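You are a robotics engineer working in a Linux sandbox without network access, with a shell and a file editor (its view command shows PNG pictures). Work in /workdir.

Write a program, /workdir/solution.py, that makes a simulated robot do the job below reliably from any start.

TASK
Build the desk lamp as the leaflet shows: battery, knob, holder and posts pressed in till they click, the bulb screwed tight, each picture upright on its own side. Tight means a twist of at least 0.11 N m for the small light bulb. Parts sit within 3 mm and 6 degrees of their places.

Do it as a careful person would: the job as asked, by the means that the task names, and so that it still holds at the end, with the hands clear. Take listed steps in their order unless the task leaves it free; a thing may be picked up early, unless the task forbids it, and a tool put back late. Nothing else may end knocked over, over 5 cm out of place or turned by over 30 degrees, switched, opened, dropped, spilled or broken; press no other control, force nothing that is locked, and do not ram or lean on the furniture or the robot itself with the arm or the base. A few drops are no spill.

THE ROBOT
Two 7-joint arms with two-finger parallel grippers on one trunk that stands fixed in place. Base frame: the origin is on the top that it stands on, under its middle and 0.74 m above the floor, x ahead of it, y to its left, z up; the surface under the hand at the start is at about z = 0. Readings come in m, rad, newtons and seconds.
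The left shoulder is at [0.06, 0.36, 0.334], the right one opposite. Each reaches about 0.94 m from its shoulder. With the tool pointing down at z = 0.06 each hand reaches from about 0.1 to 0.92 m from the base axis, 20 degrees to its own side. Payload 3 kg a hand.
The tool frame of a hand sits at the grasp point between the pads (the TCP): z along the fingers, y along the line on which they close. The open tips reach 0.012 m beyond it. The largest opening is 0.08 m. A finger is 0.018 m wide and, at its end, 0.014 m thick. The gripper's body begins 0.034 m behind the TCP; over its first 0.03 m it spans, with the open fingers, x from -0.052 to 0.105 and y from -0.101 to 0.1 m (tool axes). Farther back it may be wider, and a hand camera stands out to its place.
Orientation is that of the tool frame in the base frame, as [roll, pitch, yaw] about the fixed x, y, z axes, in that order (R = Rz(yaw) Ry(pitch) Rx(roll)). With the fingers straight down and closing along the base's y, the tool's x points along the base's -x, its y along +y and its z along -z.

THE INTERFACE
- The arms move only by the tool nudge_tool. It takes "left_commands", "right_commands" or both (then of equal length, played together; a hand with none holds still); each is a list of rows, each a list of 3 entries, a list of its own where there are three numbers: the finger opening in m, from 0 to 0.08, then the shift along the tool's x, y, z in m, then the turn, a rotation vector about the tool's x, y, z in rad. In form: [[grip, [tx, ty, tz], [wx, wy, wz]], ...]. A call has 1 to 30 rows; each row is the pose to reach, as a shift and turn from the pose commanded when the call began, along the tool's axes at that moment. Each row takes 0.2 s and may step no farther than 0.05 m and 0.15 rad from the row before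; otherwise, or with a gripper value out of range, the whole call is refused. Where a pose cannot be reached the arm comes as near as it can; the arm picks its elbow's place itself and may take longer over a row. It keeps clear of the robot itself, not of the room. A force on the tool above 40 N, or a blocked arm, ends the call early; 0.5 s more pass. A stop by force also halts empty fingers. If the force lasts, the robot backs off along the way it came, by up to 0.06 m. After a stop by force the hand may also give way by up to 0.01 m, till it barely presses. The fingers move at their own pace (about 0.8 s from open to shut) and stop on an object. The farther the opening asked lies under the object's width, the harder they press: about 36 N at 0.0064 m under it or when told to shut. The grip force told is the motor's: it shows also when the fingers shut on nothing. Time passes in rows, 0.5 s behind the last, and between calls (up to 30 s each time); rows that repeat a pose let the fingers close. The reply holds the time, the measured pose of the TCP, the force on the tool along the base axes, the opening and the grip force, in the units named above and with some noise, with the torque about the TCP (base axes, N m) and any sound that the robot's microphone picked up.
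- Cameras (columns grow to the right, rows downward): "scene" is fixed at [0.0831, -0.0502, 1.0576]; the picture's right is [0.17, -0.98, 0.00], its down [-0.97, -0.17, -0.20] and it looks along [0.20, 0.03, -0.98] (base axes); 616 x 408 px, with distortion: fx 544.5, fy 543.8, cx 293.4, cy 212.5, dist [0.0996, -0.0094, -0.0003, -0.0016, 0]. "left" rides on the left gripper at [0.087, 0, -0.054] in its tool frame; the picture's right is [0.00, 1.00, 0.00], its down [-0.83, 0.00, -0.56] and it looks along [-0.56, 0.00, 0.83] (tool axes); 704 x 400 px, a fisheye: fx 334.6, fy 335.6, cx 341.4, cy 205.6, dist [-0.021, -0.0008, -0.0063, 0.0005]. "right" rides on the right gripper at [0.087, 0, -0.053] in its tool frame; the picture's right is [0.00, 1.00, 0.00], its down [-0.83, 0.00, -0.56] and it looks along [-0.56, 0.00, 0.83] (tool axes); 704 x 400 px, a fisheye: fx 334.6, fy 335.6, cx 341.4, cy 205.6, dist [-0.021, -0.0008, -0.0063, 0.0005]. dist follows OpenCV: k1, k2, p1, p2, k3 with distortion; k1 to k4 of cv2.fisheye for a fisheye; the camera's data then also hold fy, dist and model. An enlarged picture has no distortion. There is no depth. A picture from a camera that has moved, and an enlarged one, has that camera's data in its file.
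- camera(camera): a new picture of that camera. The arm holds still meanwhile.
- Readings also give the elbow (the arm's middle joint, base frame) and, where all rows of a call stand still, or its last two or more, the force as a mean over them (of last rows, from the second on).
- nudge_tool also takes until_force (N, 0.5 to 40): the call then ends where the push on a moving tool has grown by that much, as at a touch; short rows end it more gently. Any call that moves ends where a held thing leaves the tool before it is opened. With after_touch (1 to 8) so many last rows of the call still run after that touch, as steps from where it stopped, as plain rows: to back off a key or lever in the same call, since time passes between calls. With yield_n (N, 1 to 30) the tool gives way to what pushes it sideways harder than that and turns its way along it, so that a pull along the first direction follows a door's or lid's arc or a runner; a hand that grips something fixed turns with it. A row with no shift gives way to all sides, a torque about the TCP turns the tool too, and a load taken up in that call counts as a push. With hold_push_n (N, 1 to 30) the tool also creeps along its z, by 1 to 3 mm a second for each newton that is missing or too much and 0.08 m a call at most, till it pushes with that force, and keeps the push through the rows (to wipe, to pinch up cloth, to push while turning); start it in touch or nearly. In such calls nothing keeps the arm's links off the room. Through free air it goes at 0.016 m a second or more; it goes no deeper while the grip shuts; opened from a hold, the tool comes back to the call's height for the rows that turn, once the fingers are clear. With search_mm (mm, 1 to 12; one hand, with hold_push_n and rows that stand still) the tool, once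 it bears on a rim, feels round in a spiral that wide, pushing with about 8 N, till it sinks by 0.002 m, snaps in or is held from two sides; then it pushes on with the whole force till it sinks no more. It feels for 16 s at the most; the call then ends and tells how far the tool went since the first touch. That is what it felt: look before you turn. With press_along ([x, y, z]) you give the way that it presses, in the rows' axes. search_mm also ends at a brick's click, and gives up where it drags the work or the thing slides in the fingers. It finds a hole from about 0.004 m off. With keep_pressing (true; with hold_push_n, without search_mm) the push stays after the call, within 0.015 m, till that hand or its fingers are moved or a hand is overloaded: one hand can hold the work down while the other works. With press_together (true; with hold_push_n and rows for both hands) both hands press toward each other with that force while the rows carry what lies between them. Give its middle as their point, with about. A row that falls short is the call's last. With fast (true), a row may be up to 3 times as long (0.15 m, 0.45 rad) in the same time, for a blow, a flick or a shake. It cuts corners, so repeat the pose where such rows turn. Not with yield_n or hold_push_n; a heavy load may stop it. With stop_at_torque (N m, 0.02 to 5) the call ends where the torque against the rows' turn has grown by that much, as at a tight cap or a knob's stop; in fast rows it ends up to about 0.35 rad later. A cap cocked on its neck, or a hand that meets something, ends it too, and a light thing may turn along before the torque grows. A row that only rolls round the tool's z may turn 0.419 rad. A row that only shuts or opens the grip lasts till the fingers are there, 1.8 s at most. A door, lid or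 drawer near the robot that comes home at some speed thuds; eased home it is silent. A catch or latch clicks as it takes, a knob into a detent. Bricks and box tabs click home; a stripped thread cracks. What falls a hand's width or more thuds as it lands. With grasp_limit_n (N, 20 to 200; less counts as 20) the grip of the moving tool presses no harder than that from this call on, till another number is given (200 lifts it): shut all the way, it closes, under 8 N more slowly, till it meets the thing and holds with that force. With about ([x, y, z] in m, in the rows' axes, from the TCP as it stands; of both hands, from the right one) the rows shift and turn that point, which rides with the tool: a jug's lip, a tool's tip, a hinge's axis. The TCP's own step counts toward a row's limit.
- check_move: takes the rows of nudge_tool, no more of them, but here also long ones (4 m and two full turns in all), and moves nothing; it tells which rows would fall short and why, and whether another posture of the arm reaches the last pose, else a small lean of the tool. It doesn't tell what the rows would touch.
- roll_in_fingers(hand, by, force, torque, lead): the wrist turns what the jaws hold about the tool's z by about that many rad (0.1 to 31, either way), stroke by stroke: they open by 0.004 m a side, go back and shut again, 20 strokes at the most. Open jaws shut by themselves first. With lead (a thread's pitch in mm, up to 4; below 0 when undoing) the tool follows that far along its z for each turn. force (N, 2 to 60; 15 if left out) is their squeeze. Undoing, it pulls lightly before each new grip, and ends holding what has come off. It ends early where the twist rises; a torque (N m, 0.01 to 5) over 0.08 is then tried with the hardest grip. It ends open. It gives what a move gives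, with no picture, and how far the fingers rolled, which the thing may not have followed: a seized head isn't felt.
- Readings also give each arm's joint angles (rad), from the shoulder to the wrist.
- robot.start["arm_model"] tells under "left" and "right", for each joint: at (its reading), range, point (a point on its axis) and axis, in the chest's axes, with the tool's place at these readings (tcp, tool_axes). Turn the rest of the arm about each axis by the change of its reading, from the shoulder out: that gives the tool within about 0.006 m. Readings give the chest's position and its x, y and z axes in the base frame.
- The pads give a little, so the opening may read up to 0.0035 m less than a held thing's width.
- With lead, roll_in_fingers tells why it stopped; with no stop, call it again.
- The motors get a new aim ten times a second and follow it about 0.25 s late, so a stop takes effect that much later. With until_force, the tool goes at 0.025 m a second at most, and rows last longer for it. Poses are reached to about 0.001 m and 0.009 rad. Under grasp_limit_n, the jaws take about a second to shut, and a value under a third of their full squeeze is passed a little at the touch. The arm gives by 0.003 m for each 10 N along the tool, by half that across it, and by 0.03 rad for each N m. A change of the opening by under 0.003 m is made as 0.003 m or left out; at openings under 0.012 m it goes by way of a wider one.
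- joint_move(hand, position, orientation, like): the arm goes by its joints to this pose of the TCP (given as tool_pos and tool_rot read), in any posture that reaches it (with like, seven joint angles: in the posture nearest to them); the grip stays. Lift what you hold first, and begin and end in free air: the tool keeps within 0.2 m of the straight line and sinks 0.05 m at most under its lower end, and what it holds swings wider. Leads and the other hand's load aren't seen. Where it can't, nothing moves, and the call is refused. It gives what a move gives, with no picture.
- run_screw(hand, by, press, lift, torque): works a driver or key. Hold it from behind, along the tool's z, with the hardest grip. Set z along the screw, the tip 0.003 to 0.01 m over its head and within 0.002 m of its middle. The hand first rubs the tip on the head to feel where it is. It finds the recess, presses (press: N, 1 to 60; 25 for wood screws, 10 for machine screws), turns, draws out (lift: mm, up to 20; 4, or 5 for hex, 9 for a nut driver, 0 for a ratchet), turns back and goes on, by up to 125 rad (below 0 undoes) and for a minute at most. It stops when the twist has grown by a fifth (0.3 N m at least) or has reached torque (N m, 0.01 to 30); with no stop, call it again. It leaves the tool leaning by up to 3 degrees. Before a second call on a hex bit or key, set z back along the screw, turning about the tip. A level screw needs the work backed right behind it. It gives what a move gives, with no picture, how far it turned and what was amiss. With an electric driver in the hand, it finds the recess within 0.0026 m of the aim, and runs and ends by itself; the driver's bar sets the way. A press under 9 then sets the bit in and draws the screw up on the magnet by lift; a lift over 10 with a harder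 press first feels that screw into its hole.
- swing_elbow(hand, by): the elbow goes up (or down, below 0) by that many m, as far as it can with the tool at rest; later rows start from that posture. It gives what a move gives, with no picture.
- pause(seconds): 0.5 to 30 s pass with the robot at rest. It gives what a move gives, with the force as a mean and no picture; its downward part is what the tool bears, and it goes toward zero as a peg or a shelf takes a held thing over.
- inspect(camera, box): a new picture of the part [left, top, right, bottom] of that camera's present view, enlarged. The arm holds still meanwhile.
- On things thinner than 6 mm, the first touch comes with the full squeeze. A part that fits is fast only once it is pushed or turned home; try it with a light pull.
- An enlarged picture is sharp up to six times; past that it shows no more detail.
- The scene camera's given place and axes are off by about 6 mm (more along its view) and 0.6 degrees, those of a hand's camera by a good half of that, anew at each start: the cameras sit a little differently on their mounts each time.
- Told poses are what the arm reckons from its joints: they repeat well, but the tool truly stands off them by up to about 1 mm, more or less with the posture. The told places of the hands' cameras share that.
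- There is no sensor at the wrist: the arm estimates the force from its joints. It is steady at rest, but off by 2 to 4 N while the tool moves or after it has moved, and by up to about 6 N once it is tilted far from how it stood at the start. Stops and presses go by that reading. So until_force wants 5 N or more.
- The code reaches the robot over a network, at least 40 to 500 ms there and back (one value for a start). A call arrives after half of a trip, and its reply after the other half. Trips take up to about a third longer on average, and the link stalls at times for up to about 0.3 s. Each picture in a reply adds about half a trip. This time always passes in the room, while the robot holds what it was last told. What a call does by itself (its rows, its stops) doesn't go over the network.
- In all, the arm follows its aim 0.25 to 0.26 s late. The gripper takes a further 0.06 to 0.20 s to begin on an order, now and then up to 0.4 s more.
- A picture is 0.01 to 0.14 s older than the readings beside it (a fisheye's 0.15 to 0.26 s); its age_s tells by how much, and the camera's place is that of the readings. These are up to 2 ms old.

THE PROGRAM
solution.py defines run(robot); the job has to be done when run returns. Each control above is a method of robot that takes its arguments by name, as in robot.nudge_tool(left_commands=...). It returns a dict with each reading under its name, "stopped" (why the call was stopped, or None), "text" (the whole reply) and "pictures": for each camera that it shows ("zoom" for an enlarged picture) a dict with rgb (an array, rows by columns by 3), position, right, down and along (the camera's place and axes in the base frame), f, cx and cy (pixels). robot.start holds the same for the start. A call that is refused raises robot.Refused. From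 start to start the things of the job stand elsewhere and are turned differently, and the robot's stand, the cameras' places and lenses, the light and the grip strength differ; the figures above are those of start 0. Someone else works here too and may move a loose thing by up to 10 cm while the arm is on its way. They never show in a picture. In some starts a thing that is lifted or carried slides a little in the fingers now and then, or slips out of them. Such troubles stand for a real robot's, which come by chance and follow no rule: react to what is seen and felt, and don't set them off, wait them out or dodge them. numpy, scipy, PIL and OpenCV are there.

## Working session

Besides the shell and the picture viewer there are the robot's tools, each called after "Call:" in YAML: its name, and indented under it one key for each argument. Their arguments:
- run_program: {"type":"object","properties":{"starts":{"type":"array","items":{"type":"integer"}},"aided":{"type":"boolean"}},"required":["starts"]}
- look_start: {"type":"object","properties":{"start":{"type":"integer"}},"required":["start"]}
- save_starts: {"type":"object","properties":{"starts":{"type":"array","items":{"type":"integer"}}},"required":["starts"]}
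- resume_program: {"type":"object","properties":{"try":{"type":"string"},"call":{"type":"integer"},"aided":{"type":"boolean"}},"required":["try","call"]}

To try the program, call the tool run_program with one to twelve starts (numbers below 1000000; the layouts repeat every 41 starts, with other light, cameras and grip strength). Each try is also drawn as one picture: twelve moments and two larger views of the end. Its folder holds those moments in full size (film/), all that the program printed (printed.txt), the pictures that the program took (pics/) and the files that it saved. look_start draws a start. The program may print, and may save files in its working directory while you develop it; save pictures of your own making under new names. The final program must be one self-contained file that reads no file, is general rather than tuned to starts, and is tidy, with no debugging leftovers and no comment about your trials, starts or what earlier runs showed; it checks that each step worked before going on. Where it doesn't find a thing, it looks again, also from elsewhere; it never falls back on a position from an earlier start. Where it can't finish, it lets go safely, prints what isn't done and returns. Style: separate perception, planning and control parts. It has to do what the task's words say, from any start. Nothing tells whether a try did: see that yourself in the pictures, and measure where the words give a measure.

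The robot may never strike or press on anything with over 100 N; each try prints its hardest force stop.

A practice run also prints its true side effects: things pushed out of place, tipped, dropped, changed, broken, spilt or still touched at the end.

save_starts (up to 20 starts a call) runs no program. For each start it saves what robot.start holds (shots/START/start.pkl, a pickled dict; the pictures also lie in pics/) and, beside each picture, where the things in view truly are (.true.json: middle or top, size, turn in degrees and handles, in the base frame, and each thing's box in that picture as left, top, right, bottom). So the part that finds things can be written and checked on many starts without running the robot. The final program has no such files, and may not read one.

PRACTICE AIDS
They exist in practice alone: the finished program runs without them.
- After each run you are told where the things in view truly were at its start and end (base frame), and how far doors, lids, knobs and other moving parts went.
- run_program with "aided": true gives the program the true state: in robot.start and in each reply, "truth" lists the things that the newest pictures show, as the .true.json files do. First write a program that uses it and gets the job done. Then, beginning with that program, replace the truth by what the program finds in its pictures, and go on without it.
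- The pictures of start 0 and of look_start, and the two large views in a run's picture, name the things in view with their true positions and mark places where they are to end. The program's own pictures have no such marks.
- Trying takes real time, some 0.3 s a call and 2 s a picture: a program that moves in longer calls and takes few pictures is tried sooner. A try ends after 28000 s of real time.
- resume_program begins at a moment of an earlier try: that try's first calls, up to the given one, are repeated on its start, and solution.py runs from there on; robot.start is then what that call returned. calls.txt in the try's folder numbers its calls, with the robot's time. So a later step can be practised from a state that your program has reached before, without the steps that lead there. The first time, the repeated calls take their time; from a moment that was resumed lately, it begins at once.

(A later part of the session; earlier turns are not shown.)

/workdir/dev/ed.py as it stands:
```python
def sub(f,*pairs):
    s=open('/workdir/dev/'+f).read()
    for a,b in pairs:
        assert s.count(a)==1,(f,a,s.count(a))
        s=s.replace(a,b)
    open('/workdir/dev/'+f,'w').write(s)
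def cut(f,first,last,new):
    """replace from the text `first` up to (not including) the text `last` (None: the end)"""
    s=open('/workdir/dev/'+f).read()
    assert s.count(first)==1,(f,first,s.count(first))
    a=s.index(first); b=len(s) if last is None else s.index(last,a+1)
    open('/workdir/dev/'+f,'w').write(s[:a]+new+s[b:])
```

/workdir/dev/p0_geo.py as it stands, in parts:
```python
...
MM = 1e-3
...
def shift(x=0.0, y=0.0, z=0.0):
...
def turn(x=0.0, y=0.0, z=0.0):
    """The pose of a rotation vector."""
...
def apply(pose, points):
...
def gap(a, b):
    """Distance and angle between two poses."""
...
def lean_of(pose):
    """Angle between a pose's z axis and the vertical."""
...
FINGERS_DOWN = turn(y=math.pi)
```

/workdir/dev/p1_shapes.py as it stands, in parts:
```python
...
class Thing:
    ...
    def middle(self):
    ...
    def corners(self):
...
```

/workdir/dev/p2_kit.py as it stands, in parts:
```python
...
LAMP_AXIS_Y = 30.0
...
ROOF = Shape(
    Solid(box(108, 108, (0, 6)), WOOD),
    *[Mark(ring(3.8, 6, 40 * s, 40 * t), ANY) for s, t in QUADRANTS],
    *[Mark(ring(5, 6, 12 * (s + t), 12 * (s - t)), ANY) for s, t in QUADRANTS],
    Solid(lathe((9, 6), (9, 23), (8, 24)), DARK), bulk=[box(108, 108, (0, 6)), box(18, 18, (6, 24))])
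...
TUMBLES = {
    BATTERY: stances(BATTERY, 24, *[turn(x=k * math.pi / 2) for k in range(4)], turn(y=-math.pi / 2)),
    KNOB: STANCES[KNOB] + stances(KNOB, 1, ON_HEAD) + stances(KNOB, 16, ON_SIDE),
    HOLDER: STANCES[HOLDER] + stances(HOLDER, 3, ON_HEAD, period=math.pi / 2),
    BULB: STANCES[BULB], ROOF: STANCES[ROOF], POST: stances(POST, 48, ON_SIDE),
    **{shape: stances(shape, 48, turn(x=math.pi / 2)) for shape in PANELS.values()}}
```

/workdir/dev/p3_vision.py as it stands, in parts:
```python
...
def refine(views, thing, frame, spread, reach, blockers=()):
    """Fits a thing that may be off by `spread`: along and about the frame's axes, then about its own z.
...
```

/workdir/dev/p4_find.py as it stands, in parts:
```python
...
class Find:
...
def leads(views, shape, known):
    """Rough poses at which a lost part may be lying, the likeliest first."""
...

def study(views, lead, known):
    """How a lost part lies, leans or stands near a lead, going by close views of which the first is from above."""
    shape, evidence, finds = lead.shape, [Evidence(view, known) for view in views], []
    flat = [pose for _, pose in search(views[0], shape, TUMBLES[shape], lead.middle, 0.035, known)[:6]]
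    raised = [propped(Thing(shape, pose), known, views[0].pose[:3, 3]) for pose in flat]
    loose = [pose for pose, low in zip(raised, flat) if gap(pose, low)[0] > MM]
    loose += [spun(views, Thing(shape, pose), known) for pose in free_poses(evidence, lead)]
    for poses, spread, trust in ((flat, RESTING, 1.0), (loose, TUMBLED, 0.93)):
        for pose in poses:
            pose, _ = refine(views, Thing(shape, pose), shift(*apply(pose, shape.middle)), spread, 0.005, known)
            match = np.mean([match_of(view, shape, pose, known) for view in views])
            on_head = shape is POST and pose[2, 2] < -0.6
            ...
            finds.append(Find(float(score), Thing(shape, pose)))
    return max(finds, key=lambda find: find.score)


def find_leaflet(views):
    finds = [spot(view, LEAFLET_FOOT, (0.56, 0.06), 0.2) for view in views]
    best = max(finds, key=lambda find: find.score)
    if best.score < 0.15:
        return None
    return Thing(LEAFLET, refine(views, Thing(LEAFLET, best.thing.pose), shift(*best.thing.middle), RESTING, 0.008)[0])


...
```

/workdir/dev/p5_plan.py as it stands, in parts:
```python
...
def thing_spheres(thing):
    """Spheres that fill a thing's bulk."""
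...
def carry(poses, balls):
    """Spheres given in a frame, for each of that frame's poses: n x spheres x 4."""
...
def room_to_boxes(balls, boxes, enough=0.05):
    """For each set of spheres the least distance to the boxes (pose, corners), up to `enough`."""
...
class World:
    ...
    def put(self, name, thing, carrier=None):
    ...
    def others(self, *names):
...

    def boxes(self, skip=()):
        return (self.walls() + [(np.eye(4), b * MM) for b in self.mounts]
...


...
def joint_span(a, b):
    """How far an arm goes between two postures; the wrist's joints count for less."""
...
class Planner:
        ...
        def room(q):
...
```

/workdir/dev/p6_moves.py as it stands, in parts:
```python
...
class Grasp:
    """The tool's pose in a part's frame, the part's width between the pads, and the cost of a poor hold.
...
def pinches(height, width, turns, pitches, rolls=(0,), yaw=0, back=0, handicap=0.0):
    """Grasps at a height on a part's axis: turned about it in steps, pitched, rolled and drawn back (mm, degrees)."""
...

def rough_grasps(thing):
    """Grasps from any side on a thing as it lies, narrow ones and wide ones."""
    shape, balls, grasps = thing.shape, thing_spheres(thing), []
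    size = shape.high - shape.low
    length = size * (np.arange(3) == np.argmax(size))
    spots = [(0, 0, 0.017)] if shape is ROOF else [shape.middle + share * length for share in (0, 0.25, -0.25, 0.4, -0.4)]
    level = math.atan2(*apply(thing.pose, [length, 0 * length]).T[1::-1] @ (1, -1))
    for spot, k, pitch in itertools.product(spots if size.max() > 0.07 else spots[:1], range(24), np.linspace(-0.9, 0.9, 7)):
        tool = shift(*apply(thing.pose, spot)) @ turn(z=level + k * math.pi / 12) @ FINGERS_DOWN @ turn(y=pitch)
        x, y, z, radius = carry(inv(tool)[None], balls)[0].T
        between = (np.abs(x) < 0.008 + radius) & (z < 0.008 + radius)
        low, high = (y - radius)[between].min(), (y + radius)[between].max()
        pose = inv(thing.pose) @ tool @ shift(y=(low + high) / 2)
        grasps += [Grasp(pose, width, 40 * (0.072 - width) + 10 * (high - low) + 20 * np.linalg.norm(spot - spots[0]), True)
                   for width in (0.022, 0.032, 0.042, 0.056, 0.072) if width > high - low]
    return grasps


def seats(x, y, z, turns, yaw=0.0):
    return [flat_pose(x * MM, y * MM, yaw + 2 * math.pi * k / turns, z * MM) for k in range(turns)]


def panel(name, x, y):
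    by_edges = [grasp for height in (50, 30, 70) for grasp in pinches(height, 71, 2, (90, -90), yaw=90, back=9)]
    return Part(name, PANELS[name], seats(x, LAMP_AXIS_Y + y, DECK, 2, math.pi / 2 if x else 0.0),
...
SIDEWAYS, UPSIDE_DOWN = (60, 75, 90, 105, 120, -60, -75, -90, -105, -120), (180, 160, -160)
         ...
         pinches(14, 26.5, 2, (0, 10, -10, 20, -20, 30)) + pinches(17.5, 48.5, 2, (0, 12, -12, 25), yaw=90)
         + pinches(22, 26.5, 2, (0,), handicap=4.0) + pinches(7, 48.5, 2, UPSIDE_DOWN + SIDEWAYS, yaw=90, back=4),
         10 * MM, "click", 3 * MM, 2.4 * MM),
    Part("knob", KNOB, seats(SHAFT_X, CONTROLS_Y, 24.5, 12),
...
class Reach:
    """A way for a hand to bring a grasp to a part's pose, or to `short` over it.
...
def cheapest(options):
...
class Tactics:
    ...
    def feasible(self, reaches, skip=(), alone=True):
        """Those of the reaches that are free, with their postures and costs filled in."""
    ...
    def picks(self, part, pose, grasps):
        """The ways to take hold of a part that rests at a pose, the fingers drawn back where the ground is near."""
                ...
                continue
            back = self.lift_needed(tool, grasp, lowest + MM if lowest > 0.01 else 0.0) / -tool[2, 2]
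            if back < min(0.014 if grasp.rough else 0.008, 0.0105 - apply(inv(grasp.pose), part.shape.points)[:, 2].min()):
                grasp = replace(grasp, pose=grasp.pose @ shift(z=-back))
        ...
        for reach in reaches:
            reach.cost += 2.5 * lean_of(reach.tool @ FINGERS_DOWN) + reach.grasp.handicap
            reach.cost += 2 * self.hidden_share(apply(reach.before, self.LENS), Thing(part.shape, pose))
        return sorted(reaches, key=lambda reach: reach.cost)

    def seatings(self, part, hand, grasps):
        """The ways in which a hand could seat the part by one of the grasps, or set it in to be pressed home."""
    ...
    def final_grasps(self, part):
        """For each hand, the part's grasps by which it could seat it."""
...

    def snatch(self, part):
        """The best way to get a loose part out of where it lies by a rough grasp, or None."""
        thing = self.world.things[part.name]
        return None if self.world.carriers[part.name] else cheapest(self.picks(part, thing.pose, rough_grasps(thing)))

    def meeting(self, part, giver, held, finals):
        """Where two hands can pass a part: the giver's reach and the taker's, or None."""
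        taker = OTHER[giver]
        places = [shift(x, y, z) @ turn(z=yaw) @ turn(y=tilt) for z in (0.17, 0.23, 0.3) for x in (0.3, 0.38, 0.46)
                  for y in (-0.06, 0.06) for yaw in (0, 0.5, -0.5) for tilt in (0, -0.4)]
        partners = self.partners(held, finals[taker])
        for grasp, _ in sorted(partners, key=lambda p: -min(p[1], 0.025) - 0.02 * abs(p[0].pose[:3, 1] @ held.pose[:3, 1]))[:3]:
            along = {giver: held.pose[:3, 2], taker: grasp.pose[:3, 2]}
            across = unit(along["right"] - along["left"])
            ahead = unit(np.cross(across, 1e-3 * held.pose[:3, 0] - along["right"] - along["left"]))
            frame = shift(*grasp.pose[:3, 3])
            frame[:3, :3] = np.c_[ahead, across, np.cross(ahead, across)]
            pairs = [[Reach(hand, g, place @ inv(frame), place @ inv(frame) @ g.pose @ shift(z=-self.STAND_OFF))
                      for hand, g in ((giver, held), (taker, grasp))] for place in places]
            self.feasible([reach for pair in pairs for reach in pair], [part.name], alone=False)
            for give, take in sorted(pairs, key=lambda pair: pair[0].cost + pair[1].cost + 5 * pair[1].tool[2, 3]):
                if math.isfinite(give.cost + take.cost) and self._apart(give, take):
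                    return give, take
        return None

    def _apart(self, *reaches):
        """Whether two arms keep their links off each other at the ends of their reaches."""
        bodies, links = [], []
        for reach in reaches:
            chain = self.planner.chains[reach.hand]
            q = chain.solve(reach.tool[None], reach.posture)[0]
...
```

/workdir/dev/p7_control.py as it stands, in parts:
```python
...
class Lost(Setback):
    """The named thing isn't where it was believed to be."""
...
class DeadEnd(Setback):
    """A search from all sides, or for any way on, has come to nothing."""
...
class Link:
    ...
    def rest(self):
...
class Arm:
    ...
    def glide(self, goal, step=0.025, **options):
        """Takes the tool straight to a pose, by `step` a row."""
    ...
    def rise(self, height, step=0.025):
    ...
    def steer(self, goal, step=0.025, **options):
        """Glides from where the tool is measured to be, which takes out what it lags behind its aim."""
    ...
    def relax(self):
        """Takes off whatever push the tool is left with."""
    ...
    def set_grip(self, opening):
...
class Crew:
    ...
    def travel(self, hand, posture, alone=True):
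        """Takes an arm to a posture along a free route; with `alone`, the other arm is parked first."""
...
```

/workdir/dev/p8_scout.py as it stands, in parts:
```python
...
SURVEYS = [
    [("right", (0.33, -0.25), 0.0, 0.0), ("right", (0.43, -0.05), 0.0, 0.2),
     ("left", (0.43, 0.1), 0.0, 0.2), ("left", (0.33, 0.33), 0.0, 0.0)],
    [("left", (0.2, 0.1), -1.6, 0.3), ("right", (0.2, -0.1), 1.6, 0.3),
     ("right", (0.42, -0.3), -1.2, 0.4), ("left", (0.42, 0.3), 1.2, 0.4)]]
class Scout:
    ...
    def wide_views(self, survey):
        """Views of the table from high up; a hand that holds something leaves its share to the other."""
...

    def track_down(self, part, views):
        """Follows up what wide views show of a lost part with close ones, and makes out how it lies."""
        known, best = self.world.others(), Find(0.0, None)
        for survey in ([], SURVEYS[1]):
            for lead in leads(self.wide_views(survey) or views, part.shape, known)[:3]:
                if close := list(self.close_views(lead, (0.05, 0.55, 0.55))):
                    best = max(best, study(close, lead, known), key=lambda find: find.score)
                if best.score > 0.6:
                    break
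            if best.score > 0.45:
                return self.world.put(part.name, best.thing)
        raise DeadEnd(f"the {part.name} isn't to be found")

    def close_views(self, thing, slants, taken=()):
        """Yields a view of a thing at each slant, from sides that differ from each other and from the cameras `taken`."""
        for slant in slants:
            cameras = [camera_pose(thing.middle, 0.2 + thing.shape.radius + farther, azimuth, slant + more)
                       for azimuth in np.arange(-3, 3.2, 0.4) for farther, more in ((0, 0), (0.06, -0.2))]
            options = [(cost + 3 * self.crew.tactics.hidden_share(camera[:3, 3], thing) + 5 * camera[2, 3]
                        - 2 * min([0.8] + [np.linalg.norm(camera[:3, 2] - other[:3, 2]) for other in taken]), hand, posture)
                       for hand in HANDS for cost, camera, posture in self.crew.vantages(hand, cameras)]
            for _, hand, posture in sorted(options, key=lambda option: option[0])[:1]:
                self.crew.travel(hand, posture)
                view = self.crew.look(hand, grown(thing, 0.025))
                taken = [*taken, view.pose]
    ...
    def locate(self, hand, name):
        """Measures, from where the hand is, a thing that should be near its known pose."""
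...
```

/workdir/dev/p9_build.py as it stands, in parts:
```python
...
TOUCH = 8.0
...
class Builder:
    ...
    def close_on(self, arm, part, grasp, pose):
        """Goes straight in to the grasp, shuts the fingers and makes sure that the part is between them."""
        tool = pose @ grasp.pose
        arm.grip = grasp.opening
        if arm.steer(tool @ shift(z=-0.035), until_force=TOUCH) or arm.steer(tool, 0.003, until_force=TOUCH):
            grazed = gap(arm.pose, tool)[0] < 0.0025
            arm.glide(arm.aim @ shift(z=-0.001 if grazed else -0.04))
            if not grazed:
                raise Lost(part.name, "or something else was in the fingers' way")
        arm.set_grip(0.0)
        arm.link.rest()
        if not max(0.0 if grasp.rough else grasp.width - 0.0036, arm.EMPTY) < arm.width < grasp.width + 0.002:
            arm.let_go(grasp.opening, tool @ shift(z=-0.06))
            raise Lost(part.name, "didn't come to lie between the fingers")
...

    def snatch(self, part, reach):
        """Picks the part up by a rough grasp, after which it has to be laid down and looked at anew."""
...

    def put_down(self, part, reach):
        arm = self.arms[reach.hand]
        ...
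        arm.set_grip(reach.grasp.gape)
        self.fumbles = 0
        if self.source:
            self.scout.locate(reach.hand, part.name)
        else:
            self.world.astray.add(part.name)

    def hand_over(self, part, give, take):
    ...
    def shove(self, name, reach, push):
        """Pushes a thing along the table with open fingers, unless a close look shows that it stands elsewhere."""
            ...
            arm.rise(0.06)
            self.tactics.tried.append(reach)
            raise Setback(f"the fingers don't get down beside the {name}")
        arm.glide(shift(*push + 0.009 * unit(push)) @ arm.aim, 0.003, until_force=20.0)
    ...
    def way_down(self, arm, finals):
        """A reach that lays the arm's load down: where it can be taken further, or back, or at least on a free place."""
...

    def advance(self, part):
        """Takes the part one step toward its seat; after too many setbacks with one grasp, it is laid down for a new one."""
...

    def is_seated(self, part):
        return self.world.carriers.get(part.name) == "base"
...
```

View /workdir/tmp/b.png

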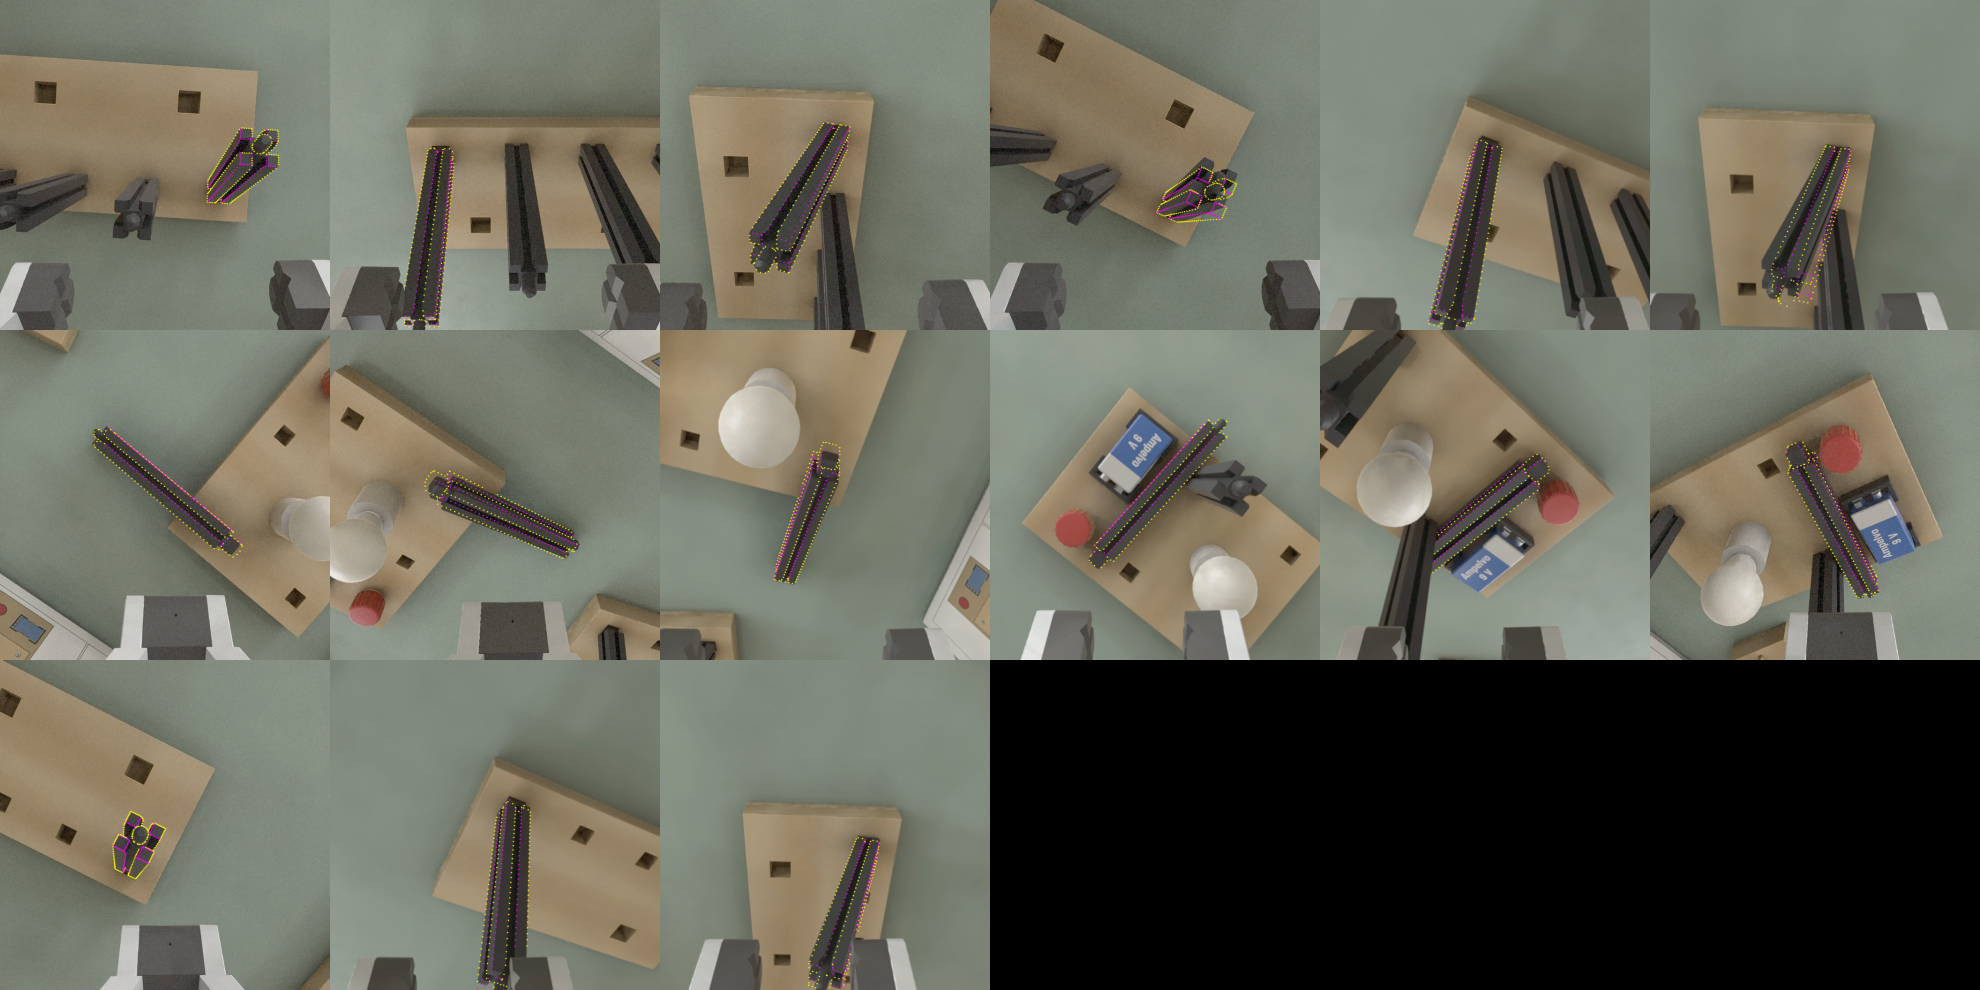

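```bash
cd /workdir/dev; export OMP_NUM_THREADS=1; cat > /tmp/e.py <<'EOF'
from ed import *
sub('p4_find.py',
('''    loose = [pose for pose, low in zip(raised, flat) if gap(pose, low)[0] > MM]
''','''    loose = [lead.pose] + [pose for pose, low in zip(raised, flat) if gap(pose, low)[0] > MM]
'''),
('''            pose, _ = refine(views, Thing(shape, pose), shift(*apply(pose, shape.middle)), spread, 0.005, known)
''','''            for reach in (0.005, 0.002):
                pose, _ = refine(views, Thing(shape, pose), shift(*apply(pose, shape.middle)), spread, reach, known)
'''),
('''    return max(finds, key=lambda find: find.score)


def find_leaflet''','''    best = max(finds, key=lambda find: find.score)
    return Find(best.score, bedded(best.thing))


def find_leaflet'''),
('''def study(views''','''def bedded(thing):
    """A thing as measured, but set right on the table if it all but rests there, and never reaching into it."""
    pose, shape = thing.pose, thing.shape
    up = max((rest[2, :3] for rest in TUMBLES[shape]), key=lambda up: up @ pose[2, :3])
    tilt = np.cross(pose[:3, :3] @ up, (0, 0, 1))
    if np.linalg.norm(tilt) * shape.radius < 2 * MM:
        pose = shift(*thing.middle) @ turn(*tilt) @ shift(*-thing.middle) @ pose
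    lowest = apply(pose, shape.points)[:, 2].min()
    return Thing(shape, shift(z=-lowest if lowest < 2 * MM else 0.0) @ pose)


def study(views'''))
sub('p5_plan.py',
('''    def boxes(self, skip=()):''','''    def is_open(self, point):
        """Whether a point lies over the table and outside all that is fixed."""
        fixed = self.boxes([name for name in self.things if name != "leaflet"])
        return room_to_boxes(np.r_[point, 0.0][None, None], fixed)[0] > 0

    def boxes(self, skip=()):'''))
cut('p8_scout.py','    def track_down(','    def close_views(','''    def track_down(self, part, views):
        """Follows up what wide views show of a lost part, and last of all looks into the lamp."""
        best, lamp = Find(0.0, None), self.world.things["base"].pose @ shift(0, LAMP_AXIS_Y * MM, 0.06)
        for survey, more in (([], []), (SURVEYS[1], [Thing(part.shape, lamp @ shift(*-part.shape.middle))])):
            found = leads(self.wide_views(survey) or views, part.shape, self.world.others())
            for lead in [lead for lead in found if self.world.is_open(lead.middle)][:3] + more:
                best = max(best, self.make_out(lead), key=lambda find: find.score)
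                if best.score > 0.55:
                    break
            if best.score > 0.35:
                return self.world.put(part.name, best.thing)
        raise DeadEnd(f"the {part.name} isn't to be found")

    def make_out(self, lead):
        """How a lost part lies near a lead; if that isn't where the cameras were aimed, it is looked at once more."""
        find = Find(0.0, lead)
        for _ in range(2):
            lead, views = find.thing, list(self.close_views(find.thing, (0.05, 0.65, 0.65, 0.65)))
            find = study(views, lead, self.world.others()) if views else find
            if find.score < 0.2 or np.linalg.norm(find.thing.middle - lead.middle) < 0.6 * lead.shape.radius - 0.015:
                break
        return find if self.world.is_open(find.thing.middle) else Find(0.0, lead)

''')
sub('p8_scout.py',('0.6 * lead.shape.radius - 0.015','0.02'))
cut('p6_moves.py','def rough_grasps(','def seats(','''def rough_grasps(thing):
    """Grasps from any side on a thing as it lies, narrow ones and wide ones, the best first."""
    shape, balls, grasps = thing.shape, thing_spheres(thing), []
    size = shape.high - shape.low
    length = size * (np.arange(3) == np.argmax(size))
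    shares = (0, 0.25, -0.25, 0.4, -0.4) if size.max() > 0.07 and shape is not ROOF else (0,)
    heading = math.atan2(*(thing.pose[:3, :3] @ length)[1::-1])
    for share, k, pitch, roll in itertools.product(shares, range(24), np.linspace(-0.9, 0.9, 7), (0, 0.35, -0.35)):
        tool = (shift(*apply(thing.pose, shape.middle + share * length)) @ turn(z=heading + k * math.pi / 12)
                @ FINGERS_DOWN @ turn(y=pitch) @ turn(x=roll))
        x, y, z, radius = carry(inv(tool)[None], balls)[0].T
        least = max(-(z - radius)[np.abs(x) < 0.05].min() - 0.024, 0.007 * (shape is ROOF))
        for back in (least, least + 0.008):
            between = (np.abs(x) < 0.008 + radius) & (z + back < 0.011 + radius)
            if (between & (z + back < 0.005 + radius)).any():
                low, high = (y - radius)[between].min(), (y + radius)[between].max()
                pose = inv(thing.pose) @ tool @ shift(0, (low + high) / 2, -back)
                handicap = 2 * abs(share) + 2 * abs(pitch) + 4 * abs(roll) + 100 * (back - least) + 20 * (high - low)
                widths = [width for width in (0.012, 0.022, 0.032, 0.042, 0.056, 0.072) if width > high - low]
                grasps += [Grasp(pose, width, handicap + 25 * (0.072 - width), True) for width in {*widths[:1], *widths[-1:]}]
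    return sorted(grasps, key=lambda grasp: grasp.handicap)


''')
cut('p6_moves.py','    def snatch(','    def meeting(','''    def snatch(self, part):
        """A good way to get a loose part out of where it lies by a rough grasp, or None."""
        thing = self.world.things[part.name]
        grasps = rough_grasps(thing)
        return next(filter(None, (cheapest(self.picks(part, thing.pose, grasps[k:k + 400])) for k in range(0, len(grasps), 400))), None)

    def dragging(self, part):
        """How shut fingers can draw a low part to where it has more room: the reach that bears on it and the shift; or None."""
        thing = self.world.things[part.name]
        balls, boxes = thing_spheres(thing), self.world.boxes([part.name])
        pulls = [turn(z=k * math.pi / 6)[:3, 0] * distance for k in range(12) for distance in (0.03, 0.06, 0.1)]
        rooms = [room_to_boxes(carry(np.linspace(np.eye(4), shift(*pull), 9), balls), boxes, 0.06) for pull in pulls]
        gains = [(room[-1] - room[0] - 0.1 * np.linalg.norm(pull), pull) for room, pull in zip(rooms, pulls)
                 if room.min() > min(room[0] - 0.002, 0.002) and room[-1] > room[0] + 0.012]
        offside = np.linalg.norm(balls[:, :2] - thing.middle[:2], axis=1) + 2 * balls[:, 2]
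        grasps = [Grasp(inv(thing.pose) @ shift(x, y, z + radius + 0.012 + 0.004 * abs(pitch)) @ turn(z=k * math.pi / 4)
                        @ FINGERS_DOWN @ turn(y=pitch), 0.0, 20 * offside[n] + abs(pitch))
                  for n in np.argsort(offside)[:40:max(len(balls) // 24, 1)] for x, y, z, radius in [balls[n]]
                  for k in range(8) for pitch in (0, 0.45, -0.45)]
        starts = self.feasible([Reach(hand, grasp, thing.pose, shift(z=0.06) @ thing.pose @ grasp.pose)
                                for hand in HANDS for grasp in grasps], [part.name])
        starts = sorted(starts, key=lambda start: start.cost + start.grasp.handicap)[:100]
        for _, pull in sorted(gains, key=lambda gain: -gain[0]) if thing.corners[:, 2].max() < 0.06 else []:
            ends = [Reach(start.hand, start.grasp, shift(*pull) @ thing.pose, start.tool) for start in starts]
            self.feasible(ends, [part.name])
            if start := next((start for start, end in zip(starts, ends) if math.isfinite(end.cost)), None):
                return start, pull
        return None

''')
sub('p6_moves.py',
('''            if back < min(0.014 if grasp.rough else 0.008, 0.0105 - apply(inv(grasp.pose), part.shape.points)[:, 2].min()):''',
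 '''            if back < min(0.014 if grasp.rough else 0.008, 0.011 - apply(inv(grasp.pose), part.shape.points)[:, 2].min()):'''),
('''            reach.cost += 2.5 * lean_of(reach.tool @ FINGERS_DOWN) + reach.grasp.handicap
''','''            reach.cost += 2.5 * lean_of(reach.tool @ FINGERS_DOWN) + reach.grasp.handicap
'''),
('''pinches(7, 48.5, 2, UPSIDE_DOWN + SIDEWAYS, yaw=90, back=4),''','''pinches(7, 48.5, 2, UPSIDE_DOWN + SIDEWAYS, yaw=90, back=4)
         + pinches(8.5, 17, 2, (90,), (90, -90), back=21),'''))
sub('p9_build.py',
('''        if arm.steer(tool @ shift(z=-0.035), until_force=TOUCH) or arm.steer(tool, 0.003, until_force=TOUCH):
            grazed = gap(arm.pose, tool)[0] < 0.0025
            arm.glide(arm.aim @ shift(z=-0.001 if grazed else -0.04))
            if not grazed:
                raise Lost(part.name, "or something else was in the fingers' way")
''','''        if arm.steer(tool @ shift(z=-0.035), until_force=TOUCH) or arm.steer(tool, 0.003, until_force=TOUCH):
            if gap(arm.pose, tool)[0] > (0.008 if grasp.rough else 0.0025):
                arm.glide(arm.aim @ shift(z=-0.04))
                raise Lost(part.name, "or something else was in the fingers' way")
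            arm.steer(arm.pose @ shift(z=-0.3 * MM))
        elif part.fit == "slide" and grasp.width > 0.06:
            arm.glide(shift(z=-0.005) @ tool, 0.001, until_force=TOUCH)
            arm.relax()
'''),
('''        """Goes straight in to the grasp, shuts the fingers and makes sure that the part is between them."""''',
 '''        """Goes straight in to the grasp, shuts the fingers and makes sure that the part is between them.

        For the thin edges of a panel that lies flat, the fingertips go on down till they touch."""'''),
('''    def put_down(self, part, reach):''','''    def drag(self, part, reach, pull):
        """Draws a part along the table under the shut fingertips; after that it has to be looked at anew."""
        arm = self.arms[reach.hand]
        self.crew.travel(reach.hand, reach.posture)
        arm.set_grip(0.0)
        arm.steer(shift(z=0.008) @ reach.tool, until_force=TOUCH)
        if arm.steer(shift(z=-0.008) @ reach.tool, 0.002, until_force=TOUCH):
            arm.glide(shift(*pull) @ arm.aim, 0.0035, hold_push_n=TOUCH, press_along=(-arm.pose[2, :3]).tolist())
        arm.rise(0.06)
        arm.set_grip(arm.WIDE)
        self.world.astray.add(part.name)

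    def put_down(self, part, reach):'''))
cut('p9_build.py','    def advance(','    def is_seated(','''    def way_to_get(self, part, finals):
        """The next step toward holding a part: a proper pick, or else something that makes one possible."""
        tactics, loose = self.tactics, any(finals.values()) and not self.world.carriers[part.name]
        pick = tactics.pick(part, self.world.things[part.name].pose, finals).reach
        if pick and not (loose and self.fumbles >= self.FUMBLES):
            return self.pick, part, pick
        if loose and self.fumbles % 3 != 2 and (reach := tactics.snatch(part)):
            return self.snatch, part, reach
        if loose and (drag := tactics.dragging(part)):
            return self.drag, part, *drag
        if pick:
            return self.pick, part, pick
        return (shove := tactics.shove(part)) and (self.shove, *shove)

    def way_on(self, part, arm, finals):
        """The next step with a held part; after too many setbacks with one grasp, it is laid down for a new one."""
        if self.fumbles < self.FUMBLES:
            if ways := self.tactics.seatings(part, arm.hand, [arm.grasp]):
                return self.seat, part, min(ways, key=lambda way: way.cost + 0.7 * joint_span(arm.joints, way.posture))
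            if meeting := self.tactics.meeting(part, arm.hand, arm.grasp, finals):
                return self.hand_over, part, *meeting
        return (reach := self.way_down(arm, finals)) and (self.put_down, part, reach)

    def advance(self, part):
        """Takes the part one step toward its seat, and notes the reaches of a step that fails."""
        finals = self.tactics.final_grasps(part)
        if not (plan := self.way_on(part, self.holder, finals) if self.holder else self.way_to_get(part, finals)):
            raise DeadEnd(f"there is no way on with the {part.name}")
        step, *arguments = plan
        try:
            step(*arguments)
        except Setback as setback:
            failures = self.tactics.barred if isinstance(setback, OutOfReach) else self.tactics.tried
            failures += [argument for argument in arguments if isinstance(argument, Reach)]
            raise

''')
sub('p9_build.py',('''        if loose and self.fumbles % 3 != 2 and (reach := tactics.snatch(part)):''','''        if loose and (reach := tactics.snatch(part)) and self.fumbles not in (2, 6):'''),
('''            self.tactics.tried.append(reach)
''',''),
('''        self.fumbles = 0
        if self.source:
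            self.scout.locate(reach.hand, part.name)
        else:
            self.world.astray.add(part.name)
''','''        if self.fumbles >= self.FUMBLES:
            self.world.astray.add(part.name)
        else:
            self.scout.locate(reach.hand, part.name)
        self.fumbles = 0
'''))
EOF
PYTHONPATH=. python3 /tmp/e.py; sed -n '/    def way_to_get/,/    def way_on/p' p9_build.py
```

```text
    def way_to_get(self, part, finals):
        """The next step toward holding a part: a proper pick, or else something that makes one possible."""
        tactics, loose = self.tactics, any(finals.values()) and not self.world.carriers[part.name]
        pick = tactics.pick(part, self.world.things[part.name].pose, finals).reach
        if pick and not (loose and self.fumbles >= self.FUMBLES):
            return self.pick, part, pick
        if loose and (reach := tactics.snatch(part)) and self.fumbles not in (2, 6):
            return self.snatch, part, reach
        if loose and (drag := tactics.dragging(part)):
            return self.drag, part, *drag
        if pick:
            return self.pick, part, pick
        return (shove := tactics.shove(part)) and (self.shove, *shove)

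    def way_on(self, part, arm, finals):
```

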